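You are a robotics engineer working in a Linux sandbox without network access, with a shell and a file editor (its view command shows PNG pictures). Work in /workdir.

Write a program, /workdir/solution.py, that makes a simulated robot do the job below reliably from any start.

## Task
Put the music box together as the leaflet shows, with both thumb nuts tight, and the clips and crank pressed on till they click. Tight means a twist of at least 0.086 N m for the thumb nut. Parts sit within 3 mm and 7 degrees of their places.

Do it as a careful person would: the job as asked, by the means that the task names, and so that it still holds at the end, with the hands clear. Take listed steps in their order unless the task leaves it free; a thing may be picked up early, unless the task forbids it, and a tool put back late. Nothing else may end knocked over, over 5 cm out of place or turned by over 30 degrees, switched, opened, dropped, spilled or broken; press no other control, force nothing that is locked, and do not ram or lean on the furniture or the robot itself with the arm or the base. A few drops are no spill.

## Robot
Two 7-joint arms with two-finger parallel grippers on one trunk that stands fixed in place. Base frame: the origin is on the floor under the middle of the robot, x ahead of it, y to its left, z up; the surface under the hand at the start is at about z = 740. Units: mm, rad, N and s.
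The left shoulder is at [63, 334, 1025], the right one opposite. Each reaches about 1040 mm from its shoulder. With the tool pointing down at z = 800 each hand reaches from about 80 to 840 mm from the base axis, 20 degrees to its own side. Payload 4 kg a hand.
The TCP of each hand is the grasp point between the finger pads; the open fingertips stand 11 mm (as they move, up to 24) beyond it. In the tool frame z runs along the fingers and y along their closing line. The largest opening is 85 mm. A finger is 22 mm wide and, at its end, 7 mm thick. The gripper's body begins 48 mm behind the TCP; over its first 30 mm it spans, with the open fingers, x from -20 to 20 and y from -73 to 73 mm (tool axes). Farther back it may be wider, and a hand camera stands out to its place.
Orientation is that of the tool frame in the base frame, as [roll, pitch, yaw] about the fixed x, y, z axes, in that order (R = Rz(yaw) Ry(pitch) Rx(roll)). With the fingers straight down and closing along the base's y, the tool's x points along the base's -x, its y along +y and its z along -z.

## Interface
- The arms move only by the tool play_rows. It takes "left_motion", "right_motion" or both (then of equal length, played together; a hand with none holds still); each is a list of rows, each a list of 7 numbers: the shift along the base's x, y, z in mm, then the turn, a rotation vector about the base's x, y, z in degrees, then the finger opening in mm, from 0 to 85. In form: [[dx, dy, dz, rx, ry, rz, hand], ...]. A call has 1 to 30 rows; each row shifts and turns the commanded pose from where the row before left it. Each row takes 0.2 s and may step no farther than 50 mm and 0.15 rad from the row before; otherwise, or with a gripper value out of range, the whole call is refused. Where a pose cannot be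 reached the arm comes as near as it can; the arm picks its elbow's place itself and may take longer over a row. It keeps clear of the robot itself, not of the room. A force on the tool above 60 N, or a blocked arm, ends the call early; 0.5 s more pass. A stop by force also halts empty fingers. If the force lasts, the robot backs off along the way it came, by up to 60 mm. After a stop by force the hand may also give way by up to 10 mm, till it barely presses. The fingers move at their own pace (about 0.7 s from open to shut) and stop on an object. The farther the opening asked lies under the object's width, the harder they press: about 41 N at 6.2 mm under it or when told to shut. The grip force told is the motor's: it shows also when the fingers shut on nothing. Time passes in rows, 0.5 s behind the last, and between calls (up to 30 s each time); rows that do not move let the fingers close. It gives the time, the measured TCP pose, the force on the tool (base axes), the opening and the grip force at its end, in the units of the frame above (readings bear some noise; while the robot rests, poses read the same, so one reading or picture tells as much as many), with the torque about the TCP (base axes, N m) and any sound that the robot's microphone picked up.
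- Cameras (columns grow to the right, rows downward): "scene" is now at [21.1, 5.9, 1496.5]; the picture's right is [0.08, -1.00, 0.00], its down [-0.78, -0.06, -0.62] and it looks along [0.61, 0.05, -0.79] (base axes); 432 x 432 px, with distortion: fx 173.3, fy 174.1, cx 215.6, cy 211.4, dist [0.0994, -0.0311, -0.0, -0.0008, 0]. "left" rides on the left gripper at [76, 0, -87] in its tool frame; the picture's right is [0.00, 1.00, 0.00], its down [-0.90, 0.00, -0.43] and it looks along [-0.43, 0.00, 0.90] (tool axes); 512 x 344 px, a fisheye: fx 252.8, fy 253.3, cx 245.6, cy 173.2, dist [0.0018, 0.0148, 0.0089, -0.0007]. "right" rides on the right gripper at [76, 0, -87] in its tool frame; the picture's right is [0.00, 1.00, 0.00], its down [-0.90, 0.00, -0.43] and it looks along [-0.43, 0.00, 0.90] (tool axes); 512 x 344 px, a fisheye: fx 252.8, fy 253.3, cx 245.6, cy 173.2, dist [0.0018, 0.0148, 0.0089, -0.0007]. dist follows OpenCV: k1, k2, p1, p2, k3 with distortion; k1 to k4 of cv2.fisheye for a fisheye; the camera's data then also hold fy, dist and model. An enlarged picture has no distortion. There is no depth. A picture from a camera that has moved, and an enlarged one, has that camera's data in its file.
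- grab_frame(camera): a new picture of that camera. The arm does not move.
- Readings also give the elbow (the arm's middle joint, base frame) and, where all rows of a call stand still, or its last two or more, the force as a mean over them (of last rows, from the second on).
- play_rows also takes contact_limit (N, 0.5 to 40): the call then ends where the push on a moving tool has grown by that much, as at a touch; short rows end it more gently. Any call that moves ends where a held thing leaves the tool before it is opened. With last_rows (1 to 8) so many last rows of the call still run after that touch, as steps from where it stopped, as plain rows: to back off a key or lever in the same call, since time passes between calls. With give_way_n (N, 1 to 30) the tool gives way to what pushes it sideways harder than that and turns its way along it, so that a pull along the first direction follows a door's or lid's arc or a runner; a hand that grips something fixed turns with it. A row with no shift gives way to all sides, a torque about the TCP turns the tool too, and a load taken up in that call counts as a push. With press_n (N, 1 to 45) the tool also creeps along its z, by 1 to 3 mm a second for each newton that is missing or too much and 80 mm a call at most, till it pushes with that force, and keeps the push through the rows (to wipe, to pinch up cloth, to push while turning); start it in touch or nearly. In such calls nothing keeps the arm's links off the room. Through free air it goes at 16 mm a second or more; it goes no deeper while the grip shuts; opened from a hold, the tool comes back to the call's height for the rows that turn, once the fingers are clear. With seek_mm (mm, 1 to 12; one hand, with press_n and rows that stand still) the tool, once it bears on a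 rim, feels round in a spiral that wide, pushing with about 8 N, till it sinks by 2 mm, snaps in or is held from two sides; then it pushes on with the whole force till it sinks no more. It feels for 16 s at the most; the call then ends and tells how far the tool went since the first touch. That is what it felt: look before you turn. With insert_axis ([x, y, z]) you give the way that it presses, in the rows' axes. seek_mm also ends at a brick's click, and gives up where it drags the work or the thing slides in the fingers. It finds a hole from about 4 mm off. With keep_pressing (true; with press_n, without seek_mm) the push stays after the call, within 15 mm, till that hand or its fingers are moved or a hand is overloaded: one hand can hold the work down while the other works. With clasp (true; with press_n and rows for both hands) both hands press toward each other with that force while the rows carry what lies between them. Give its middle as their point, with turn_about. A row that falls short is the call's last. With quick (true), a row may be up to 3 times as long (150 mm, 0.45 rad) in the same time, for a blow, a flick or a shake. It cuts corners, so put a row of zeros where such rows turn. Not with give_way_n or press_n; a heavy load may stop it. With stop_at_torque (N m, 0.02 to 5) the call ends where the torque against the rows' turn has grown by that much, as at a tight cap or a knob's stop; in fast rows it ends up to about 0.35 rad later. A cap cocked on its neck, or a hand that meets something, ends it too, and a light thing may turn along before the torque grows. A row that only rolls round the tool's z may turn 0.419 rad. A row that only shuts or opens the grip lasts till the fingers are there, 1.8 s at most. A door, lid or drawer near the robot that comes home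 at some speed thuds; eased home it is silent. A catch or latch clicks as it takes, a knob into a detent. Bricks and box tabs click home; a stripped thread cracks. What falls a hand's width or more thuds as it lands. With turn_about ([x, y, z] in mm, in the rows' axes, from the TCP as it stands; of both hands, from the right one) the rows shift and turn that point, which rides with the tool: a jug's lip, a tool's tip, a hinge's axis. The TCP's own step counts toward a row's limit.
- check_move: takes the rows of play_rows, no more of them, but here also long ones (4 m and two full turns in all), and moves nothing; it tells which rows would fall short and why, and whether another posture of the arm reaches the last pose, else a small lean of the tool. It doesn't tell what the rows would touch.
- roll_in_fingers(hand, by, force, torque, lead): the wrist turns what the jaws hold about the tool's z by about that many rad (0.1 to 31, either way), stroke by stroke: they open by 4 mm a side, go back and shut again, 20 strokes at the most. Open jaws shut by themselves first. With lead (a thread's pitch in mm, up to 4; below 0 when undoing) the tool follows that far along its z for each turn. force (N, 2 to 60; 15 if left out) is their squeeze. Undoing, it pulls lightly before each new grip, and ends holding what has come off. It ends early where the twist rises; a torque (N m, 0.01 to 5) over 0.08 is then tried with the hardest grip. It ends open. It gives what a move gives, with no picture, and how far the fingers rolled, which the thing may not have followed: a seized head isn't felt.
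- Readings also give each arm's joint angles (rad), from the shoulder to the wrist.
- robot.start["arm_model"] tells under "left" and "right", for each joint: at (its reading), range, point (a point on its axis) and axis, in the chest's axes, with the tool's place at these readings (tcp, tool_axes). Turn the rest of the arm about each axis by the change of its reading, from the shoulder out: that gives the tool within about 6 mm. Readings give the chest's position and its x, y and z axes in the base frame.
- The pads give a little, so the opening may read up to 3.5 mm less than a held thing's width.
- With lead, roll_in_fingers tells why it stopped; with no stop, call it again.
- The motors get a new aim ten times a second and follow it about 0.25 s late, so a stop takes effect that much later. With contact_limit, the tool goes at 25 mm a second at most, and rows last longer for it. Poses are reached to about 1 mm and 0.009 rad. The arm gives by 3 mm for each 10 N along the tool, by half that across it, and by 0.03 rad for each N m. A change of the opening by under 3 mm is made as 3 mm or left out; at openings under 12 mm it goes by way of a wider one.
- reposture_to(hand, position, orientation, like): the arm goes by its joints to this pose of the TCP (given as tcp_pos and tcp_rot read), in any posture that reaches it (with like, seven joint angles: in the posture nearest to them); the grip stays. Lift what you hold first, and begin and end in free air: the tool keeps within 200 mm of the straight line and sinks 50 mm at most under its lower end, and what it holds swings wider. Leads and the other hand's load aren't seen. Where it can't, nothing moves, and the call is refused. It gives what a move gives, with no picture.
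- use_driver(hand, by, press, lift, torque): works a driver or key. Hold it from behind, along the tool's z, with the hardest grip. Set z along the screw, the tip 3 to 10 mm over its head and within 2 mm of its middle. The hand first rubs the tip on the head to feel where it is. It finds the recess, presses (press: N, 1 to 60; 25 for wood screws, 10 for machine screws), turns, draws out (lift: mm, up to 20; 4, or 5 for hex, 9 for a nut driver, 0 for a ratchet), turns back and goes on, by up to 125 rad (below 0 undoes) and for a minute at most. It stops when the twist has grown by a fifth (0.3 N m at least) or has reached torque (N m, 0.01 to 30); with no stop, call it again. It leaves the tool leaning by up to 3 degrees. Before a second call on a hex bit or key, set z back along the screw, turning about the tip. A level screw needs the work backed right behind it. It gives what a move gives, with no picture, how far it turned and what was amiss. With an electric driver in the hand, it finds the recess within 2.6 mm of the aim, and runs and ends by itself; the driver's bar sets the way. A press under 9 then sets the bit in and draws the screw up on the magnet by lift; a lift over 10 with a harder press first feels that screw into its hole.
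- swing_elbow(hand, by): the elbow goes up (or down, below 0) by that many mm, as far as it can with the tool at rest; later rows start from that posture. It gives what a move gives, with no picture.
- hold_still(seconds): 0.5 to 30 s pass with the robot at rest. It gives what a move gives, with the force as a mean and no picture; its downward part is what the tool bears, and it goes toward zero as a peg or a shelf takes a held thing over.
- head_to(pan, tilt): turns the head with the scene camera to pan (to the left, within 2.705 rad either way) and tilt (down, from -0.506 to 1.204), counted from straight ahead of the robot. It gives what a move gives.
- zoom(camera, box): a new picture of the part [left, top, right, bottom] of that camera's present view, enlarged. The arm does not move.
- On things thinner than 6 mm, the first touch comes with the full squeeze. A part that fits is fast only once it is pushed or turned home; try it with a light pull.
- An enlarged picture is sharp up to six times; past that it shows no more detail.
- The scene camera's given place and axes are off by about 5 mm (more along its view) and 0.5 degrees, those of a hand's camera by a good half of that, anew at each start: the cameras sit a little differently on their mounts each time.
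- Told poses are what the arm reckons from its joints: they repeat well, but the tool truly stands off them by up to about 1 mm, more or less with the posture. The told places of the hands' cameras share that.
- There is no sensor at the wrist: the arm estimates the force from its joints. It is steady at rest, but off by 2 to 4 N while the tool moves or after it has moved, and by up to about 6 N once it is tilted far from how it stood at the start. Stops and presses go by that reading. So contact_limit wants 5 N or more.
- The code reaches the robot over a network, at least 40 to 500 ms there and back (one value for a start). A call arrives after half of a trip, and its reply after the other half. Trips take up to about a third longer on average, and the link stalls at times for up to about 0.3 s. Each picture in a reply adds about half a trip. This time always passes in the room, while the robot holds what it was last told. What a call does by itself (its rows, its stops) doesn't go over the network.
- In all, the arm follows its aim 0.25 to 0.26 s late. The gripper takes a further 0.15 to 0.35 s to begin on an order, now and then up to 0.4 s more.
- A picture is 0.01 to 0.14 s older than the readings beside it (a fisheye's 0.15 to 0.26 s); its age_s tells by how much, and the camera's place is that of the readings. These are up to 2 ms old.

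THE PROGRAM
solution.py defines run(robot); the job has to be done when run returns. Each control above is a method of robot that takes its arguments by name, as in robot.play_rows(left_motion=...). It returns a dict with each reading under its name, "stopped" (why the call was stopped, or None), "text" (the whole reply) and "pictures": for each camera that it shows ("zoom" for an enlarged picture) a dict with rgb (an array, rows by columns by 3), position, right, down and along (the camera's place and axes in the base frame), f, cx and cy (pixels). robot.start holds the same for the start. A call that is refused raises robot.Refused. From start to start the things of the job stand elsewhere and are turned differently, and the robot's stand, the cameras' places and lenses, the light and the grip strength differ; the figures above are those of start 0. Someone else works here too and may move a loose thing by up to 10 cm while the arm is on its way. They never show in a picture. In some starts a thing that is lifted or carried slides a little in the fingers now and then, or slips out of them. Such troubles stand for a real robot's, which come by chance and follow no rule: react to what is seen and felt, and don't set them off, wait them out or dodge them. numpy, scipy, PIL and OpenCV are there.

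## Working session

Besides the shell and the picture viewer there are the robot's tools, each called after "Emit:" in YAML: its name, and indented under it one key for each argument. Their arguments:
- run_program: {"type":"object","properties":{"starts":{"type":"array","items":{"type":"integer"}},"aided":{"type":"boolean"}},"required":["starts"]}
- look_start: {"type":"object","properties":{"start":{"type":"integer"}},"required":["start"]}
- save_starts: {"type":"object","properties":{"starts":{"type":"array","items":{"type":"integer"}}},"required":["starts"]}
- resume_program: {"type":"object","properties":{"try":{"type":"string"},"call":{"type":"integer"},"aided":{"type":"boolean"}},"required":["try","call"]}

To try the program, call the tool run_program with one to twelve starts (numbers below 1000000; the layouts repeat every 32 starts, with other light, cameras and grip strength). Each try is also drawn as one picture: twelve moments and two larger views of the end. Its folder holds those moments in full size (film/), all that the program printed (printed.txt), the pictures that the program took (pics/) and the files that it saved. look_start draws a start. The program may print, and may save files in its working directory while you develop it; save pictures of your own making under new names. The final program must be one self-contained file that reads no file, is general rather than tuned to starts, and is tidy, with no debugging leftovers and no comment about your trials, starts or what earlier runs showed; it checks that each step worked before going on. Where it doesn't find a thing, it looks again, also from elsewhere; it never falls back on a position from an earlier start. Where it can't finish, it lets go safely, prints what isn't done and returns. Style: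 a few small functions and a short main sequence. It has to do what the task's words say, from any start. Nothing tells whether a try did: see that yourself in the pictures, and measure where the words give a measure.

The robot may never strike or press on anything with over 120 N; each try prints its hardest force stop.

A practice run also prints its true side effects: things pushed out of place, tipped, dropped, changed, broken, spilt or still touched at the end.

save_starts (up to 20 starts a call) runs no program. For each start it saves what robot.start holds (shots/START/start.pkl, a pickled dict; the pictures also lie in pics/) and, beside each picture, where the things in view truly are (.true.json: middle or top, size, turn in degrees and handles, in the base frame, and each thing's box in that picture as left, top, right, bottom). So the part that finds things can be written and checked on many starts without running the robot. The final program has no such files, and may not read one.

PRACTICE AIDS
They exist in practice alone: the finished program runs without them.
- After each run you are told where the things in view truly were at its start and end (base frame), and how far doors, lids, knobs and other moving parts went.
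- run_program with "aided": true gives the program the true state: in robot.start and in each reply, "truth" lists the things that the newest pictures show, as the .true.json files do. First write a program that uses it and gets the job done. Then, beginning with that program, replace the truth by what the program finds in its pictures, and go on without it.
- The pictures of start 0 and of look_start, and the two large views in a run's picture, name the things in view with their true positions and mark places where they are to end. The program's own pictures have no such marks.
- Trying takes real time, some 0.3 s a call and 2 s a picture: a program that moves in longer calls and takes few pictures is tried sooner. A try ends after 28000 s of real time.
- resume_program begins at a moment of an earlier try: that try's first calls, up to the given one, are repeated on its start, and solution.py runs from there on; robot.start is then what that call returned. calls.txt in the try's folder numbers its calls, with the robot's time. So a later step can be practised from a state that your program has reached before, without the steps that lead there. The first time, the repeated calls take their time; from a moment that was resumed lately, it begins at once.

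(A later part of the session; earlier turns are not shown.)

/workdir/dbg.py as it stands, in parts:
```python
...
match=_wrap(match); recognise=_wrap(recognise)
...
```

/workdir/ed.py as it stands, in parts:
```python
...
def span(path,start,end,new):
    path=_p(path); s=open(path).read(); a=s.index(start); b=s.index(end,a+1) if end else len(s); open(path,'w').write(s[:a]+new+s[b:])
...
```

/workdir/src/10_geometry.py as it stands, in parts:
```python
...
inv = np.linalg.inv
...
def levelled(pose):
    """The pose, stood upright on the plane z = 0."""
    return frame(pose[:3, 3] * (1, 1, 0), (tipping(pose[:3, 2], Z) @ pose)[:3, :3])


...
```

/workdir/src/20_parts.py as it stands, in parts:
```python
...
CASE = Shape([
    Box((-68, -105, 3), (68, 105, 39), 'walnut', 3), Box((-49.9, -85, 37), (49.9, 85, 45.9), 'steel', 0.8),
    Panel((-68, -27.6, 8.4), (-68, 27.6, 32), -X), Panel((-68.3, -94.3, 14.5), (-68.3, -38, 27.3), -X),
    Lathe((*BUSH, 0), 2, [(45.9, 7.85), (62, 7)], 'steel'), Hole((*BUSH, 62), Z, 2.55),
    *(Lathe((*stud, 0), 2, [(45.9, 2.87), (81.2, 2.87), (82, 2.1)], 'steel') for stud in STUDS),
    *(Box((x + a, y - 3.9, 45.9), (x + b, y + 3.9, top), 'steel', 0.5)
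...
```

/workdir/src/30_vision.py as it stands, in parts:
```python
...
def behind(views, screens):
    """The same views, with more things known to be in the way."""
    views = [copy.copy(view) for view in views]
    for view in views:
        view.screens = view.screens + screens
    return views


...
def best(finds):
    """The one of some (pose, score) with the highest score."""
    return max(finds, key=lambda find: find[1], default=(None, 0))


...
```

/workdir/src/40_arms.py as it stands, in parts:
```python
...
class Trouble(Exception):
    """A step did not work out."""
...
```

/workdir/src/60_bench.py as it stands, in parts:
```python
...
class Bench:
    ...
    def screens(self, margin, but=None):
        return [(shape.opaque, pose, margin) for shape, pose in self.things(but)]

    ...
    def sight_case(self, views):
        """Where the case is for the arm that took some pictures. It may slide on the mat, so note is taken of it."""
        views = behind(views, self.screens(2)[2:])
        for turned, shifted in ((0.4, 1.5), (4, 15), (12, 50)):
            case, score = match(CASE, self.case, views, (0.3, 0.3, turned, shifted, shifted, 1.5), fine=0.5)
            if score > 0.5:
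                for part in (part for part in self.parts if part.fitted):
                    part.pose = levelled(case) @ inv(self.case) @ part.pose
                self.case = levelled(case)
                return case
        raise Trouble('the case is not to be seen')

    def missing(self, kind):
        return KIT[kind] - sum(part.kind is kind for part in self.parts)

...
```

```bash
cd /workdir && cat src/30_vision.py src/40_arms.py
```

```text
# ---------------------------------------------------------------- pictures

def screened(screens, points, eye):
    """Which points are hidden from an eye by any of some (shape, pose, margin)."""
    hidden = np.zeros(len(points), bool)
    for shape, pose, margin in screens:
        hidden |= shape.hides(apply(inv(pose), points), apply(inv(pose), eye), margin)
    return hidden


class View:
    """An enlarged picture with the pose of its camera."""

    def __init__(self, picture):
        axes = Rotation.from_matrix(np.column_stack([picture[k] for k in ('right', 'down', 'along')])).as_matrix()
        self.pose = frame(picture['position'], axes)
        self.f, self.centre = picture['f'], np.array([picture['cx'], picture['cy']])
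        self.rgb = np.asarray(picture['rgb'], np.float32)
        self.size = np.array(self.rgb.shape[1::-1])
        self.screens = []
        self.slopes = {}

    @property
    def eye(self):
        return self.pose[:3, 3]

    def flatten(self, local):
        return self.centre + self.f * local[..., :2] / np.maximum(local[..., 2:], 1)

    def project(self, points):
        return self.flatten((points - self.eye) @ self.pose[:3, :3])

    def rays(self, pixels):
        flat = (np.asarray(pixels) - self.centre) / self.f
        return unit(flat @ self.pose[:3, :2].T + self.pose[:3, 2])

    def at_height(self, pixels, height):
        rays = self.rays(pixels)
        return self.eye + rays * ((height - self.eye[2]) / np.minimum(rays[..., 2:], -1e-3))

    def scale(self, point):
        """Pixels to a millimetre at a point."""
        return self.f / max(dot(point - self.eye, self.pose[:3, 2]), 1)

    def shows(self, points):
        """Which points are in the picture and not behind the things listed as its screens."""
        pixels = self.project(points)
        return ((pixels > 3) & (pixels < self.size - 4)).all(-1) & ~screened(self.screens, points, self.eye)

    @cached_property
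    def colours(self):
        """For each pixel, one bit for each of the colours that it may be."""
        tones = np.log(cv2.GaussianBlur(self.rgb, (0, 0), 0.7) + 8) @ np.array([[1 / 3, 1, 0], [1 / 3, -1, 1], [1 / 3, 0, -1]])
        usual_mat = np.array([4.35, -0.09, -0.14])
        mat = (np.abs(tones - usual_mat) < (0.7, 0.1, 0.12)).all(-1)
        tones -= np.median(tones[mat], 0) if mat.mean() > 0.02 else usual_mat
        return sum(cv2.inRange(tones, *np.array(ends, float)) & 1 << bit for bit, ends in enumerate(COLOURS.values()))

    def slope(self, blur):
        """Gradients of brightness and, counting more since shadows leave it alone, of hue."""
        if blur not in self.slopes:
            tones = cv2.GaussianBlur((self.rgb + 20) ** 1.5, (0, 0), blur)
            gain = 0.11 * (blur + 0.5) / cv2.dilate(tones, np.ones((6 * blur + 1,) * 2))
            mix = np.array([[0.33, 1.2, 0.8], [0.34, -1.2, 0.8], [0.33, 0, -1.6]], np.float32)
            self.slopes[blur] = [cv2.Sobel(tones, -1, *order) * gain @ mix for order in ((1, 0), (0, 1))]
        return self.slopes[blur]

    def ridges(self, blur, faint):
        """Edge directions at twice their angle, about 1 long on an edge and fading beside it."""
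        if (blur, faint) not in self.slopes:
            across, down = self.slope(1)
            ridges = np.dstack([dot(down, down) - dot(across, across), -2 * dot(across, down)])
            ridges /= cv2.dilate(norm(ridges), np.ones((5, 5)))[..., None] + faint ** 2
            self.slopes[blur, faint] = cv2.GaussianBlur(ridges, (0, 0), blur) * np.hypot(blur / 1.2, 1)
        return self.slopes[blur, faint]

    def nearest_edges(self, pixels, normals, reach, faint):
        """How far along each normal the likeliest edge lies, and how clear it is (0 to 1)."""
        steps = np.linspace(-reach, reach, 2 * int(min(reach, 14)) + 3)
        where = (pixels[:, None] + steps[:, None] * normals[:, None]).astype(np.float32)
        across, down = (cv2.remap(g, where, None, cv2.INTER_LINEAR) for g in self.slope(2 if reach > 14 else 1))
        nx, ny = normals.T[:, :, None, None]
        strength = np.maximum(norm(across * nx + down * ny) - norm(down * nx - across * ny), 0)
        before, here, after = strength[:, :-2], strength[:, 1:-1], strength[:, 2:]
        clear = here ** 2 / (here ** 2 + faint ** 2) * (here >= before) * (here > after)
        best = np.arange(len(pixels)), np.argmax(clear * here ** 0.5 * np.exp(-1.5 * (steps[1:-1] / reach) ** 2), 1)
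        lean = (before - after)[best] / np.minimum(2 * (before - 2 * here + after)[best], -1e-9)
        return steps[1:-1][best[1]] + np.clip(lean, -1, 1) * (steps[1] - steps[0]), clear[best]


def behind(views, screens):
    """The same views, with more things known to be in the way."""
    views = [copy.copy(view) for view in views]
    for view in views:
        view.screens = view.screens + screens
    return views


def edge_errors(shape, pose, view, reach):
    """For the edge points in sight: the points, their pixels to a mm of movement, errors in pixels, weights, clarity."""
    points, tangents, weights = shape.outline(apply(inv(pose), view.eye))
    points, tangents = apply(pose, points), tangents @ pose[:3, :3].T
    shown = view.shows(points)
    if shown.sum() < 3:
        return None
    points, tangents, weights = points[shown], tangents[shown], weights[shown]
    pixels = view.project(points)
    along = view.project(points + 0.1 * tangents) - pixels
    normals = unit(along)[:, ::-1] * (1, -1)
    rates = np.stack([dot(view.project(points + 0.1 * axis) - pixels, normals) * 10 for axis in AXES], 1)
    errors, clear = view.nearest_edges(pixels, normals, reach, shape.faint)
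    return points, rates, errors, weights * np.minimum(10 * norm(along) / norm(rates), 1), clear


def fit(shape, pose, views, reaches=(4, 4, 3, 2, 1.5, 1, 1, 0.7, 0.7), doubt=(20, 20, 20, 15, 15, 15), axes=AXES):
    """Moves a pose till the shape's edges lie on those in the pictures; also gives the share of edges that do.

    doubt tells how far off the first pose may be: in degrees about the axes, and in mm along them.
    """
    first, shifts = pose, np.zeros((len(views), 3))
    scaled = np.kron(np.eye(2), axes) / np.r_[np.radians(doubt[:3]), doubt[3:]]
    slack = 0.4 if len(views) > 1 else 0.01
    for reach in reaches:
        middle = apply(pose, shape.middle)
        normal = np.eye(6 + shifts.size) / slack ** 2
        normal[:6, :6] = scaled @ scaled.T
        pull = normal @ np.r_[twist_between(pose, first, middle), -shifts.ravel()]
        matched, total = 0.0, 1e-9
        for i, view in enumerate(views):
            scale = view.scale(middle)
            pixels = max(reach * scale, 2.5)
            found = edge_errors(shape, frame(shifts[i]) @ pose, view, pixels)
            if found is None:
                continue
            points, rates, errors, weights, clear = found
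            rows = np.zeros((len(points), len(pull)))
            rows[:, :3], rows[:, 3:6], rows[:, 6 + 3 * i:9 + 3 * i] = np.cross(points - middle, rates), rates, rates
            trust = weights * clear / (errors ** 2 + (0.3 * pixels) ** 2) / 4
            normal += rows.T @ (rows * trust[:, None])
            pull += rows.T @ (errors * trust)
            matched += np.sum(weights * clear * np.exp(-0.5 * (errors / max(1.0, shape.rough * scale)) ** 2))
            total += weights.sum()
        step = np.linalg.solve(normal, pull)
        pose, shifts = nudged(pose, step[:6], middle), shifts + step[6:].reshape(-1, 3)
    return pose, matched / total


def likeness(shape, poses, view, blur, colour=None):
    """How well each of many poses explains a picture, from 0 to 1: by its edges and, if one is named, by colour."""
    def at(image, pixels):
        return cv2.remap(image, pixels, None, cv2.INTER_NEAREST)

    sights = np.einsum('nji,nj->ni', poses[:, :3, :3], view.eye - apply(poses, shape.middle))
    used, which = np.unique(np.argmax(sights @ SIGHTS.T, 1), return_inverse=True)
    points, colours = (np.array(column)[which] for column in zip(*map(shape.aspect, used)))
    local = apply((inv(view.pose) @ poses).astype(np.float32), points.astype(np.float32))
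    edges, ahead, beside, skin = np.split(view.flatten(local).astype(np.float32), 4, 1)
    dx, dy = np.moveaxis(ahead - edges, -1, 0)
    ridges = at(view.ridges(round(max(blur * view.scale(apply(poses[0], shape.middle)), 1)), shape.faint), edges)
    score = np.clip((ridges[..., 0] * (dx * dx - dy * dy) + ridges[..., 1] * 2 * dx * dy) / (dx * dx + dy * dy + 1e-9), 0, 1)
    if colour:
        spilt = at(view.colours, beside) >> list(COLOURS).index(colour) & 1
        score = 0.55 * score + 0.45 * (at(view.colours, skin) >> colours & 1) - 0.45 * spilt
    return score.mean(1)


def search(shape, poses, views, steps, blurs, colour=None):
    """Lets the likeliest of many poses climb by ever smaller random steps (degrees and mm); gives those that end best."""
    def rate(poses, blur):
        return sum(likeness(shape, poses, view, blur, colour) for view in views) / len(views)

    poses = poses[np.argsort(-rate(poses, blurs[0]))]
    for stage, blur in enumerate(blurs):
        poses = np.repeat(poses[:int(52 * 0.5 ** stage) + 8], 30, 0)
        twists = RANDOM.normal(size=(len(poses), 6)) * np.r_[np.radians(steps[:3]), steps[3:]] * 0.7 ** stage
        twists[::30] = 0
        poses = nudged(poses, twists, apply(poses, shape.middle))
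        scores = rate(poses, blur).reshape(-1, 30)
        order = np.argsort(-scores.max(1))
        poses = poses[30 * order + scores.argmax(1)[order]]
    return poses


def best(finds):
    """The one of some (pose, score) with the highest score."""
    return max(finds, key=lambda find: find[1], default=(None, 0))


def match(shape, pose, views, doubt, colour=None, fine=0.7):
    """Finds a shape near a pose that may be off by so many degrees about, and mm along, the axes."""
    doubt, middle = np.array(doubt, float), apply(pose, shape.middle)
    usual, blurs = np.r_[np.radians(doubt[:3]), doubt[3:]], np.geomspace(max(doubt[3:].max() / 2.5, fine), fine * 0.7, 6)
    guesses = search(shape, nudged(pose, RANDOM.normal(size=(2500, 6)) * usual, middle), views, doubt / 3, blurs, colour)
    finds = [fit(shape, guess, views, fine * np.array([4, 3, 2, 2, 1.5, 1, 1]), doubt) for guess in (pose, *guesses[:5])]
    return max(finds, key=lambda find: find[1] - 0.005 * norm(twist_between(pose, find[0], middle) / usual) ** 2)


def resting(shape, up):
    """The pose in which a shape lies on the plane z = 0, its middle over the origin, with one of its directions up."""
    pose = tipping(up, Z) @ frame(-shape.middle)
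    return frame(-Z * apply(pose, shape.cloud)[:, 2].min()) @ pose


def scattered(shape, up, count=1200):
    """Such poses turned at random, and leaning a little."""
    rest, leans = resting(shape, up), np.c_[RANDOM.normal(size=(count, 2)) * 3 / shape.radius, np.zeros((count, 4))]
    return turn(Z, RANDOM.uniform(0, 360, count)) @ nudged(rest, leans, apply(rest, shape.middle))


def patches(view, colour, area):
    """The pixels of each patch of a colour that shows, unscreened, over a level area between two corners."""
    mask = cv2.morphologyEx(view.colours >> list(COLOURS).index(colour) & 1, cv2.MORPH_OPEN, np.ones((3, 3)))
    pixels = np.argwhere(mask)[:, ::-1]
    places = view.at_height(pixels, area[0][2] + 10)
    pixels = pixels[view.shows(places) & ((places > area[0]) & (places < area[1]))[:, :2].all(1)]
    labels = cv2.connectedComponents(cv2.dilate(mask, np.ones((3, 3))))[1][pixels[:, 1], pixels[:, 0]]
    return [pixels[labels == label] for label in np.unique(labels)]


def spot(shape, colour, ups, view, area):
    """Yields a pose and a score for each patch of a shape's colour in a picture, and each way that it may lie."""
    tinted = shape.skin[0][shape.skin[2] == list(COLOURS).index(colour)]
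    face, step = np.sort(np.ptp(tinted, axis=0))[1:].prod(), max(1.5, shape.radius / 40)
    steps = np.r_[np.array([60, 60, 100]) * step / shape.radius, step, step, 0.3]
    for pixels, up in itertools.product(patches(view, colour, area), ups):
        if 0.06 < len(pixels) / view.scale(view.at_height(pixels.mean(0), area[0][2])) ** 2 / face < 4:
            poses = frame(Z * area[0][2]) @ scattered(shape, up)
            middles, aims = apply(poses, tinted.mean(0)), RANDOM.choice(pixels, (3, len(poses))).mean(0)
            poses = frame(view.at_height(aims, middles[:, 2:]) - middles) @ poses
            pose = search(shape, poses, [view], steps, step * np.array([1.5, 1.2, 0.9, 0.7]), colour)[0]
            pose, score = fit(shape, pose, [view], step * np.array([2, 2, 1.5, 1, 1]), 5 * steps)
            yield pose, 0.3 * score + 0.7 * likeness(shape, pose[None], view, 0, colour)[0]


def recognise(kind, pose, views):
    """The pose and score of a part that lies near a pose, whichever way it is turned."""
    shape, step = kind.shape, max(1.5, kind.shape.radius / 40)
    steps = np.r_[np.ones(3) * 90 * step / shape.radius, np.ones(3) * step]
    finds = []
    for turns in [scattered(shape, up, 3000) for up in kind.rests + kind.ups] + [frame(axes=Rotation.random(6000, RANDOM).as_matrix())]:
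        middles = apply(pose, shape.middle) + RANDOM.normal(size=(len(turns), 3)) * 4
        guesses = search(shape, frame(middles - apply(turns, shape.middle)) @ turns, views, steps,
                         step * np.array([1.6, 1.2, 0.9, 0.6, 0.4]), kind.colour)
        finds += [fit(shape, guess, views, (3, 2, 2, 1.5, 1, 0.7, 0.7)) for guess in guesses[:2]]
    area = apply(pose, shape.cloud).min(0) + np.array([(-150, -150, 0), (250, 250, 0)])
    spotted, _ = best(spot(shape, kind.colour, kind.rests + kind.ups, views[0], area))
    finds += [match(shape, guess, views, np.r_[steps[:3], 4, 4, 6], kind.colour) for guess in (pose, spotted) if guess is not None]
    return best(finds + [match(shape, best(finds)[0], views, steps)])


def slot_right(cover, views):
    """The cover's pose, turned half round if need be: the end wall that shows best has a streak if the slot is in it."""
    pose, view = max(itertools.product(cover @ spins(2), views), key=lambda end: unit(apply(inv(end[0]), end[1].eye) - SLOT)[1])
    strips = SLOT + np.stack(np.meshgrid((-10, -9, -8, -1.5, 0, 1.5, 8, 9, 10), 0, range(-12, 12)), -1).reshape(3, -1, 3)
    rgb = cv2.remap(view.rgb + 8, view.project(apply(pose, strips)).astype(np.float32), None, cv2.INTER_LINEAR)
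    before, middle, behind = np.log(rgb[..., 0] / rgb[..., 2])
    streak = np.median([np.median(middle - before), np.median(middle - behind), 0])
    return pose if abs(streak) > 0.015 else pose @ turn(Z, 180)


# ---------------------------------------------------------------- the robot (poses in the kit's frame)

class Trouble(Exception):
    """A step did not work out."""


class Stuck(Trouble):
    """A part neither goes home nor can be taken away again."""


class Link:
    """The robot, with its latest readings."""

    def __init__(self, robot):
        self.robot, self.readings, self.clicked, self.popped = robot, dict(robot.start), False, False

    def call(self, name, **arguments):
        try:
            reply = getattr(self.robot, name)(**arguments)
        except self.robot.Refused as refusal:
            raise Trouble(f'{name} was refused: {refusal}') from None
        self.readings.update(reply)
        self.clicked |= any(sound in str(reply.get('heard')) for sound in ('snap', 'click'))
        self.popped |= 'pop' in str(reply.get('heard'))
        return reply


class Camera:
    def __init__(self, link, name):
        self.link, self.name, self.lens = link, name, link.robot.start['pictures'][name]
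        self.base = frame(-MAT_Z * Z)   # where the robot stands, as this camera sees the kit
        self.error = frame()            # how the camera sits off its told place

    def zoom(self, offset, half):
        """An enlarged picture; its offset from the lens's axis and its half width count in focal lengths."""
        half = np.clip(self.lens['f'] * half, 39, 168)
        centre = (self.lens['cx'], self.lens['cy']) + self.lens['f'] * offset
        centre = np.clip(centre, half, self.lens['rgb'].shape[1::-1] - half)
        reply = self.link.call('zoom', camera=self.name, box=np.r_[centre - half, centre + half].round().astype(int).tolist())
        view = View(reply['pictures']['zoom'])
        view.pose = self.base @ view.pose @ self.error
        return view


class Arm(Camera):
    def __init__(self, link, name):
        super().__init__(link, name)
        model = link.readings['arm_model'][name]
        points, axes = np.array(model['point']), np.array(model['axis'])
        limbs = np.diff([*points[1::2], model['tcp']], axis=0)
        self.shoulder, self.lengths = points[1] + link.readings['chest position'], norm(limbs)
        self.outward, self.signs = int(np.sign(self.shoulder[1])), np.ones(7)
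        self.signs[::2] = np.sign(dot(axes[::2], np.array([Z, *limbs])))
        self.mount = inv(self.pose) @ self.base @ View(self.lens).pose
        self.gap = OPEN

    def read(self, name):
        return self.link.readings[f'{self.name}_{name}']

    @property
    def pose(self):
        return self.base @ frame(self.read('tcp_pos'), Rotation.from_euler('xyz', self.read('tcp_rot')).as_matrix())

    @property
    def home(self):
        return self.base @ frame((330, 560 * self.outward, MAT_Z + 290)) @ turn(X, 180)

    def posture(self, tools):
        """Near enough the joint angles for tool poses, with the elbow up; and where the wrist then is."""
        upper, fore, hand = self.lengths
        tools = inv(self.base) @ tools
        along = tools[..., :3, 2]
        wrist = tools[..., :3, 3] - hand * along - self.shoulder
        span, toward = norm(wrist)[..., None], unit(wrist)
        ahead = np.clip((upper ** 2 - fore ** 2 + span ** 2) / (2 * span * upper), -0.9999, 0.9999)
        first = ahead * toward + np.sqrt(1 - ahead ** 2) * unit(Z - toward[..., 2:] * toward)
        second = unit(wrist - upper * first)
        hinges = np.cross(Z, first), np.cross(first, second), np.cross(second, along)
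        joints = [angle_about(Z, Y, hinges[0]), np.radians(between(Z, first)),
                  angle_about(first, *hinges[:2]), np.radians(between(first, second)),
                  angle_about(second, *hinges[1:]), np.radians(between(second, along)),
                  angle_about(along, hinges[2], -tools[..., :3, 1])]
        return np.stack(joints, -1) * self.signs, wrist + self.shoulder

    def strain(self, tools):
        """How awkward tool poses are for this arm; endless where they are out of its reach."""
        joints, wrist = self.posture(tools)
        joints, span, full = np.abs(joints), norm(wrist - self.shoulder), self.lengths[:2].sum()
        return (2 * beyond(span, full - 70, full - 3) + beyond(span, 360, 275) + beyond(wrist[..., 0], 300, 190)
                + beyond(joints[..., 4], 1.3, 2.5) + beyond(joints[..., 5], 1.6, 1.96) + beyond(joints[..., 5], 0.7, 0.2)
                + beyond(joints[..., 6], 1.8, 2.8) + beyond(-self.outward * wrist[..., 1], 0, 320))

    def rows(self, poses, pace):
        rows, poses = [], inv(self.base) @ np.array(poses)
        for a, b in zip(poses, poses[1:]):
            twist = twist_between(a, b, a[:3, 3])
            count = int(max(norm(twist[3:]) / pace, norm(twist[:3]) / 0.145)) + 1
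            rows += [np.r_[twist[3:] / count, np.degrees(twist[:3]) / count, self.gap].tolist()] * count
        return rows

    def play(self, *poses, pace=35, pause=0, **options):
        """Goes through poses in straight lines, at so many mm a row, and then stands for some rows."""
        rows = self.rows([self.pose, *poses], pace) + [[0.0] * 6 + [self.gap]] * pause
        for start in range(0, len(rows), 30):
            reply = self.link.call('play_rows', **{f'{self.name}_motion': rows[start:start + 30]}, **options)
            if reply['stopped']:
                break
        return reply

    def glide(self, *poses, pace=35):
        """Goes through poses in free air. After a push, the first stretch only takes the load off."""
        for way in (poses, *[poses[-1:]] * 3):
            stopped = self.play(*way, pace=pace, pause=1)['stopped']
            if stopped:
                raise Trouble(f'the {self.name} arm was {stopped}')
            if norm((poses[-1] - self.pose)[:3, 3]) < 2.5 and apart(poses[-1], self.pose) < 1.5:
                return
        raise Trouble(f'the {self.name} arm does not get there')

    def feel(self, tool, limit=7):
        """Goes slowly toward a pose till something is in the way; tells by how much it falls short."""
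        for _ in range(4):
            before = self.pose
            if not self.play(tool, pace=2.5, pause=2, contact_limit=limit)['stopped'] or norm((before - self.pose)[:3, 3]) < 1.2:
                break
        return norm((tool - self.pose)[:3, 3])

    def press(self, direction, force, **options):
        return self.play(pause=7, press_n=force, insert_axis=(direction @ self.base[:3, :3]).tolist(), **options)

    def raise_elbow(self):
        sag = self.shoulder[2] + self.lengths[0] * np.cos(self.posture(self.pose)[0][1]) - self.read('elbow')[2]
        if sag > 30:
            self.link.call('swing_elbow', hand=self.name, by=float(sag))

    def set_gap(self, gap):
        gap = float(np.clip(gap, 0, OPEN))
        if gap != self.gap:
            self.gap = gap
            self.play(pause=3)

    def go_home(self):
        home = inv(self.base) @ self.home
        self.link.call('reposture_to', hand=self.name, position=home[:3, 3].tolist(), like=self.posture(self.home)[0].tolist(),
                       orientation=Rotation.from_matrix(home[:3, :3]).as_euler('xyz').tolist())

    def picture(self, point, radius):
        """An enlarged picture of a ball of space."""
        sight, gap = apply(inv(self.pose @ self.mount), point), self.read('finger_gap')
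        view = self.zoom(np.radians(between(sight, Z)) * unit(sight[:2]), np.arctan(radius / norm(sight)))
        view.tool = view.pose @ inv(self.mount)
        view.screens = [(Shape(fingers(gap, tip_of(gap))), view.tool, 0.7)]
        return view

    def calibrate(self):
        """Finds how the camera truly sits, from where it sees the open fingers; tells whether that worked."""
        view = self.picture(self.pose[:3, 3], 70)
        view.screens = [(Shape(mirrored((-12, 50, -60), (9, 70, 6), 1, 'black')), view.tool, 0)]
        tool, score = match(pads(self.read('finger_gap')), view.tool, [view], (0.3, 0.3, 0.3, 3.5, 3.5, 3.5), fine=0.5)
        if score > 0.62:
            self.error, self.mount = self.error @ inv(self.mount) @ inv(tool) @ view.pose, inv(tool) @ view.pose
        return score > 0.62
```

```bash
cd /workdir && cat src/50_planning.py; cat dbg.py; cat ev.sh lg.sh build.py ed.py; ls
```

```text
# ---------------------------------------------------------------- planning

PLAY = 3.5      # room between each open finger and the part
DETOUR = 1.5    # the cost of setting a part down on its way


class Terrain:
    """How high things stand over each square millimetre of the table."""
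    CORNER, SIZE = np.array([-350, -650]), np.array([800, 1300])

    def __init__(self, things):
        top = np.full(self.SIZE, -8, np.float32)
        points = np.vstack([apply(pose, shape.cloud) for shape, pose in things])
        np.maximum.at(top, self.cells(points), points[:, 2])
        self.tops = {0: cv2.morphologyEx(top, cv2.MORPH_CLOSE, np.ones((9, 9)))}

    def cells(self, points):
        return tuple(np.moveaxis(np.clip(points[..., :2] - self.CORNER + 0.5, 0, self.SIZE - 1).astype(int), -1, 0))

    def room(self, poses, points, margin):
        """For each pose, the least height of some points over what stands within a margin of them."""
        if margin not in self.tops:
            self.tops[margin] = cv2.dilate(self.tops[0], cv2.getStructuringElement(cv2.MORPH_ELLIPSE, (2 * margin + 1,) * 2))
        points = apply(poses, points)
        return (points[..., 2] - self.tops[margin][self.cells(points)]).min(-1)

    def crowding(self, tools, width, play):
        """How near the hand, open by some play round a width, comes to things on its way down to poses; endless if it hits."""
        cost = np.zeros(len(tools))
        for points, margin, least in zip(hand_points(width, play), (1, 4, 12), (0.8, 2, 8)):
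            left = cost < np.inf
            cost[left] += 0.5 * beyond(self.room(tools[left], points, margin), 3 * least, least)
            cost[left] += 0.3 * (self.room(tools[left], points, 2 * margin + 2) < 0)
        return cost

    def effort(self, arm, tools, width, play=PLAY):
        """How hard it is for an arm to come down to tool poses; endless where it can't."""
        cost = beyond(between(-tools[..., :3, 2], Z), 0, 68) + 1.5 * beyond(np.abs(tools[..., 2, 1]), 0, 0.75)
        for height in (0, 50):
            cost[cost < np.inf] += arm.strain(raised(tools[cost < np.inf], height)) / 2
        cost[cost < np.inf] += self.crowding(tools[cost < np.inf], width, play)
        return cost


@cache
def grasps_of(kind):
    """The ways to hold a kind of part: the tool's poses in its frame, the widths, and how poorly each one holds."""
    found, cloud = [], Shape(kind.shape.solids, 1.2).cloud
    pitch, aside, deep = np.array(list(itertools.product(range(0, 360, 15), (-9, -6, -3, 0, 3, 6, 9), (-2.5, -1, 1, 3, 5, 7.5, 11, 15)))).T
    for middle, line, width in ((np.array(m), line, w) for m, lines, w in kind.pinches for line in lines):
        pinch, tip = frame(middle) @ tipping(Y, line), tip_of(width)
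        tools = turn(Y, pitch) @ frame(np.outer(aside, X) + np.outer(deep - tip, Z))
        points = apply(inv(pinch), cloud)
        *faces, proud = (apply(inv(tools), points[chosen][::chosen.sum() // 300 + 1]) for chosen in (
            *(np.abs(points[:, 1] - side * width / 2) < 0.5 for side in (1, -1)), np.abs(points[:, 1]) > width / 2 + 0.8))
        free = ~((np.abs(proud[..., 0]) < 12.5) & (proud[..., 2] < tip + 1.5)).any(1)
        held = np.array([((np.abs(face[free, :, 0]) < 10) & (np.abs(face[free, :, 2] - tip + 19) < 18)).sum(1) for face in faces])
        share = (held / held.max(1, keepdims=True, initial=1)).min(0)
        cost = 2.5 * beyond(share, 1, 0.1) + 0.03 * np.abs(aside[free])
        found += [(pinch @ tool, width, c) for tool, c in zip(tools[free], cost) if c < np.inf]
    return tuple(map(np.array, zip(*found)))


def efforts(arms, terrain, kind, pose, chosen=True):
    """The effort of holding a part at a pose: for each of its twins, each arm and each of the chosen grasps."""
    grasps, widths, _ = grasps_of(kind)
    cost = np.full((len(kind.twins), len(arms), len(grasps)), np.inf)
    for (i, arm), width in itertools.product(enumerate(arms), set(widths)):
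        these = chosen & (widths == width)
        cost[:, i, these] = terrain.effort(arm, (pose @ kind.twins)[:, None] @ grasps[these], width)
    return cost


def rests_for(kind, terrain, pose):
    """Poses in which a part can be set down, on the freest places along the mat: as it usually lies, or as it does now."""
    room = np.minimum(cv2.distanceTransform(np.uint8(np.abs(terrain.tops[0]) < 1), cv2.DIST_L2, 5), kind.shape.radius + 50)
    cells = np.argwhere(room > 0.8 * kind.shape.radius + 8)
    places, room = cells + terrain.CORNER, room[tuple(cells.T)]
    places = {tuple(places[np.argmax(room - norm(places - (-120, y)) / 3)]) for y in range(-280, 281, 140)}
    poses, usual = [], between((pose @ kind.twins)[:, None, 2, :3], np.array(kind.rests)).min() < 25
    for up in kind.rests if usual else [*kind.rests, pose[2, :3]]:
        upright = kind.axis is not None and abs(dot(kind.axis, up)) > 0.99
        poses += [frame((*place, 0)) @ spin @ resting(kind.shape, up) for place in places for spin in spins(1 if upright else 8)]
    return np.array(poses)


@dataclass
class Move:
    """A way to take a part somewhere."""
    cost: float
    arm: Arm
    grasp: np.ndarray   # the tool's pose in the part's frame
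    width: float
    end: np.ndarray     # the part's pose at the end
    last: bool          # whether that is its goal


def plan(arms, terrain, kind, start, goals, onward):
    """The best next move of a part, given the cost of bringing it to each goal with each arm and grasp.

    Where no grasp serves both ends well, the part first goes to a rest, to be taken anew by either hand.
    """
    grasps, widths, poorness = grasps_of(kind)
    start = raised(start, np.clip(-terrain.room(start, kind.shape.cloud, 0), 0, 2))
    ends, taking = list(goals), efforts(arms, terrain, kind, start) + poorness
    if taking.min() + onward.min() + DETOUR < (taking + onward.min(0)).min():
        useful = (np.minimum(taking.min(0), onward.min(0)).min(0) < np.inf) | (RANDOM.random(len(grasps)) < 0.15)
        ends += list(rests_for(kind, terrain, start))
        leaving, retaking = (np.array([efforts(arms, terrain, kind, raised(rest, drop), useful).min(0) for rest in ends[len(goals):]])
                             for drop in (3, 0))
        leaving = np.minimum(leaving + 1, retaking)
        for _ in range(3):
            from_rests = (retaking + poorness + onward.min(0)).min((1, 2), keepdims=True)
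            onward = np.concatenate([onward[:len(goals)], leaving + DETOUR + from_rests])
    cost = taking + onward.min(0)
    twin, side, index = np.unravel_index(np.argmin(cost), cost.shape)
    arm, grasp, end = arms[side], kind.twins[twin] @ grasps[index], np.argmin(onward[:, side, index])
    poses = ends[end] @ kind.twins
    pose = poses[np.argmin(terrain.effort(arm, raised(poses, 3) @ grasp, widths[index]))]
    return Move(cost.min(), arm, grasp, widths[index], pose, end < len(goals))


def backed(tool, distance):
    """The tool drawn back from a part: as nearly upward as the pads can slide."""
    return frame(distance * unit(Z - tool[2, 1] * tool[:3, 1])) @ tool


def touches(point, direction):
    """Tool poses in which the shut fingers' tips push on a point in a direction."""
    leans = turn(Y, np.arange(-75, 76, 15))
    contacts = np.outer(np.sign(leans[:, 2, 0].round(3)), 6.35 * X) + (tip_of(0) - 4.5) * Z + 4.5 * leans[:, 2, :3]
    return (frame(point) @ tipping(Z, direction) @ spins(12)[:, None] @ leans @ frame(-contacts)).reshape(-1, 4, 4)


def straight(arm, start, end):
    """Poses on the straight line between two, turning the way round that the wrist allows."""
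    lean = tipping(start[:3, 2], end[:3, 2])
    roll = np.degrees(angle_about(end[:3, 2], (lean @ start)[:3, 0], end[:3, 0]))
    twist, ways = np.r_[rotvec(lean), (end - start)[:3, 3]], []
    for angle in (roll, roll - np.copysign(360, roll)):
        shares = np.linspace(0, 1, int(max(norm(twist[3:]) / 34, np.hypot(angle, apart(lean, frame())) / 8)) + 2)
        ways.append(nudged(start, shares[:, None] * twist, start[:3, 3]) @ turn(Z, shares * angle))
    return min(ways, key=lambda way: np.abs(np.unwrap(arm.posture(way)[0][:, 6])).max())


def route(arm, terrain, end, load=()):
    """A way for the hand, and the points of its load, up, across and down to a pose."""
    start, points = arm.pose, np.vstack([*hand_points(round(arm.read('finger_gap'), -1), 3), *load])
    halfway = straight(arm, start, end)
    halfway = halfway[len(halfway) // 2]
    upright = frame(halfway[:3, 3], (tipping(halfway[:3, 2], -Z) @ halfway)[:3, :3])
    options = []
    for stops in ([], [upright], *([frame(back * X) @ pose for pose in poses]
                                   for back in (80, -80, -160) for poses in ([upright], [start, end], [start, upright, end]))):
        poses = [start, *stops, end]
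        way = np.concatenate([straight(arm, a, b) for a, b in zip(poses, poses[1:])])
        lift = np.maximum(20 - terrain.room(way, points, 20), 0)
        steps = np.maximum(np.abs(np.subtract.outer(*[np.arange(len(way))] * 2)) - 2, 0)
        way = raised(way, (lift - 12 * steps).max(1))
        strain = np.minimum(arm.strain(way), 30)
        options.append((strain.max() + strain.mean() + lift.max() / 100 + len(way) / 15, [*way, end]))
    return min(options, key=lambda option: option[0])[1]


def viewpoint(arm, terrain, screens, point, distance, shunned=()):
    """A tool pose from which, and from a little to either side of which, the hand's camera sees a point."""
    bearing, slant = np.array(list(itertools.product(range(0, 360, 45), (12, 24, 36)))).T
    cameras = frame(point) @ turn(Z, bearing) @ turn(Y, slant) @ frame(distance * Z)
    tools, eyes = cameras[:, None] @ spins(18) @ turn(X, 172) @ inv(arm.mount), cameras[:, :3, 3]
    around = point + 12 * np.array([X, Y, -X, -Y]) + 6 * Z
    poorness = 3 * np.array([screened(screens, around, eye).mean() for eye in eyes]) + np.abs(slant - 24) / 30
    poorness += sum(2 * (norm(eyes - eye) < 120) for eye in shunned)
    cost = sum(terrain.effort(arm, tools @ frame(side * Y + 25 * Z), OPEN, 0) for side in (-STEREO, STEREO))
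    cost += apart(tools, arm.pose) / 200 + poorness[:, None]
    if cost.min() == np.inf:
        raise Trouble('no camera can be brought over the place')
    return tools[np.unravel_index(np.argmin(cost), cost.shape)]


# ---- development hooks (not part of the final program)
import pickle, time as _time, traceback
from PIL import Image
np.set_printoptions(precision=2,suppress=True,linewidth=200)
_LOG=open('log.txt','w'); _N=[0]; _CALLS=[0]; _T0=_time.process_time()
def log(*a): print(*a,file=_LOG,flush=True)
def brief(p): return f'{p[:3,3]} r{np.degrees(rotvec(p))}'
def _draw(view,items,size=512):
    im=(255*(view.rgb/255)**.75).astype(np.uint8); k=size/im.shape[0]; im=cv2.resize(im,None,fx=k,fy=k)
    for shape,pose in items:
        p,t,w=shape.outline(apply(inv(pose),view.eye)); p=apply(pose,p); s=view.shows(p)
        for (u,v),ww in zip((view.project(p[s])+.5)*k-.5,w[s]): cv2.circle(im,(int(u*16),int(v*16)),9,(0,255,0) if ww>.9 else (255,0,255),-1,cv2.LINE_AA,4)
    return im
def shot(view,items,name):
    _N[0]+=1; im=_draw(view,items); cv2.putText(im,f'{_N[0]} {name}',(4,18),0,.6,(255,255,0),2); Image.fromarray(im).save(f'd{_N[0]:03d}.jpg',quality=88); return _N[0]
_NAMES={id(k.shape):k.name.split()[-1] for k in KIT}; _NAMES.update({id(CASE):'case',id(BOARD):'board'})
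_depth=[0]
def _wrap(f):
    def g(shape,pose,views,*a,**k):
        _depth[0]+=1
        try: r=f(shape,pose,views,*a,**k)
        finally: _depth[0]-=1
        if _depth[0]==0:
            sh=getattr(shape,'shape',shape); nm=_NAMES.get(id(sh),'other')
            n=shot(views[-1],[(sh,r[0])],f'{nm} {r[1]:.2f}')
            kind=[k for k in KIT if k.shape is sh]; q=kind[0].like(r[0],pose) if kind else r[0]
            tw=twist_between(pose,q,apply(pose,sh.middle))
            log(f'  d{n} {f.__name__} {nm} {r[1]:.2f} at {apply(q,sh.middle)} moved {tw[3:]} {np.degrees(tw[:3])}')
            pickle.dump(dict(name=nm,prior=pose,pose=r[0],score=r[1],args=a,views=[dict(pose=v.pose,f=v.f,centre=v.centre,rgb=v.rgb.astype(np.uint8),tool=getattr(v,'tool',None),
              screens=[(s.boxes,s.rods,p,m) for s,p,m in v.screens]) for v in views]),open(f'd{n:03d}.pkl','wb')) if KEEP else 0
        return r
    return g
KEEP=True
match=_wrap(match); recognise=_wrap(recognise)
_SEEN={}
def _truth(r):
    try:
        T=r.get('truth') or []; T=T.get('things',T) if isinstance(T,dict) else T
        for t in T:
            p=np.array(t.get('centre',t.get('middle')),float); old=_SEEN.setdefault(t['name'],[])
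            if not any(norm(p-q)<3.5 for q in old):
                old.append(p); log('  TRUTH',t['name'],apply(_ARMS[0].base,p).round(),{k:v for k,v in t.items() if 'yaw' in k or 'tilt' in k})
    except Exception as e: log('  truth?',e,str(r.get('truth'))[:200])
_fb=Bench.find_board
def find_board(self): _fb(self); _SEEN.clear(); log('LEAF',[apply(p,np.array([0,0,150.])).round() for s,p in self.fixtures[1:]],'kit',inv(self.arms[0].base)[:3,3].round())
Bench.find_board=find_board
_call=Link.call
def _logged(self,name,**a):
    _CALLS[0]+=1
    try: r=_call(self,name,**a)
    except Trouble as t: log('  REFUSED',t); raise
    _truth(r)
    if name not in('zoom','head_to'):
        side=a.get('hand') or ('left' if 'left_motion' in a else 'right'); arm=[x for x in _ARMS if x.name==side][0]
        rows=np.array(a.get(side+'_motion',[[0]*7])); opts={k:v for k,v in a.items() if k not in('left_motion','right_motion','position','orientation','like','hand')}
        extra={k:(v[:75] if isinstance(v,str) else v) for k,v in r.items() if not k.startswith(('left','right','chest','head','stopped in')) and k not in('text','pictures','t','truth') and v}
        dj=(np.array(arm.read('joint angles'))-arm.posture(arm.pose)[0]+np.pi)%(2*np.pi)-np.pi
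        log(f'{_CALLS[0]} {side[0]} {name[:4]} n{len(rows)} d{rows[:,:3].sum(0)} -> {arm.pose[:3,3]} F{np.array(arm.read("force")).round(1)} g{arm.read("finger_gap"):.1f}/{arm.read("grip_force"):.0f} dj{np.abs(dj).max():.2f}',opts or '',extra or '')
    return r
Link.call=_logged
_ARMS=[]; _ainit=Arm.__init__
def _ai(self,*a): _ainit(self,*a); _ARMS.append(self)
Arm.__init__=_ai
_choose=choose
def choose(bench,seat):
    t=_time.process_time(); part,m=_choose(bench,seat)
    log(f'PLAN {seat.kind.name} cost {m.cost:.2f} {m.arm.name} w{m.width} last={m.last} from {part.middle.round()} tilts {between(-(part.pose@m.grasp)[:3,2],Z):.0f} {between(-(m.end@m.grasp)[:3,2],Z):.0f} end {m.end[:3,3].round()} cpu {_time.process_time()-t:.0f}'); return part,m
_insist=insist
def insist(bench,step,*a):
    log('=====',step.__name__,*[getattr(getattr(x,'kind',x),'name','') for x in a],'t',bench.link.readings['t']); return _insist(bench,step,*a)
_tinit=Trouble.__init__
def _ti(self,*a): _tinit(self,*a); log('TROUBLE',*a)
Trouble.__init__=_ti
_run=run
def run(robot):
    try: _run(robot)
    except Exception: log(traceback.format_exc()); print('crash')
    log('cpu',_time.process_time()-_T0)
#!/bin/bash
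# ev.sh run : events
grep -n -E '===== fill|TROUBLE|PLAN|heard|Trace' runs/$1/log.txt | sed -E "s/(:[0-9]+ .) .*(press_n': [0-9]+)?.*'heard'/\1 heard/; s/ +/ /g; s/; the commanded.*//; s/ cpu [0-9]+//; s/last=True //; s/===== fill/##/" | cut -c1-130
#!/bin/bash
# lg.sh run from to
sed -n "$2,$3p" runs/$1*/log.txt | sed -E "s/'stopped': .stopped in row ([0-9]+) \((left|right) hand\):/STOP\1/; s/'insert_axis': [^]]*\]//; s/the force on the tool changed[a-z ]*/touch/; s/'the (left|right) tool went since the first touch'/went/; s/'contact_limit'/cl/; s/ dj[0-9.]+//; s/ +/ /g; s/ play//; s/d\[0. 0. 0.\] //" | cut -c1-${4:-190}
import glob,sys
src=''.join(open(f).read() for f in sorted(glob.glob('/workdir/src/*.py'))).rstrip()+'\n'
for extra in sys.argv[1:]: src+='\n\n'+open(extra).read()
open('/workdir/solution.py','w').write(src); compile(src,'s','exec'); print(src.count('\n'),'lines')
def sub(path,old,new,count=1):
    path=_p(path); s=open(path).read(); assert old in s,(path,old); open(path,'w').write(s.replace(old,new,count))
def span(path,start,end,new):
    path=_p(path); s=open(path).read(); a=s.index(start); b=s.index(end,a+1) if end else len(s); open(path,'w').write(s[:a]+new+s[b:])
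def _p(p):
    import glob
    return glob.glob(f'/workdir/src/{p}*')[0] if isinstance(p,int) else p
base0.py
build.py
cal0.pkl
data
dbg.py
dd.py
dev.py
dv.py
ed.py
ev.sh
fixdata.py
gt.py
keep
lg.sh
m_all.py
m_case.py
m_cov.py
m_cov2.py
m_cyl.py
m_drop.py
m_drop2.py
m_f.py
m_fing.py
m_fix.py
m_g.py
m_parts.py
m_parts2.py
m_plan.py
m_scenes.py
m_t.py
mont.py
pics
runs
scores.py
seeks.py
shots
solution.py
src
start0
t.py
t2.py
tab.py
v
x1.py
x2.py
x_collect.py
```

```bash
cd /workdir && python3 - <<'E'
from ed import *
span(60,"        views = behind(views, self.screens(2)[2:])","    def missing",'''        views, case, score = behind(views, self.screens(2)[2:]), None, 0.5
        for turned, shifted, colour in ((0.4, 1.5, None), (4, 15, 'walnut'), (12, 50, 'walnut')):
            if score < 0.62:
                found = match(CASE, self.case, views, (0.3, 0.3, turned, shifted, shifted, 1.5), colour, fine=0.5)
                case, score = best([(case, score + 0.05 * bool(colour)), found])
        if case is None:
            raise Trouble('the case is not to be seen')
        for part in (part for part in self.parts if part.fitted):
            part.pose = levelled(case) @ inv(self.case) @ part.pose
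        self.case = levelled(case)
        return case

''')
E
python3 build.py dbg.py; nproc; free -g
```

```text
1719 lines
2
               total        used        free      shared  buff/cache   available
Mem:               3           0           3           0           0           3
Swap:              0           0           0
```

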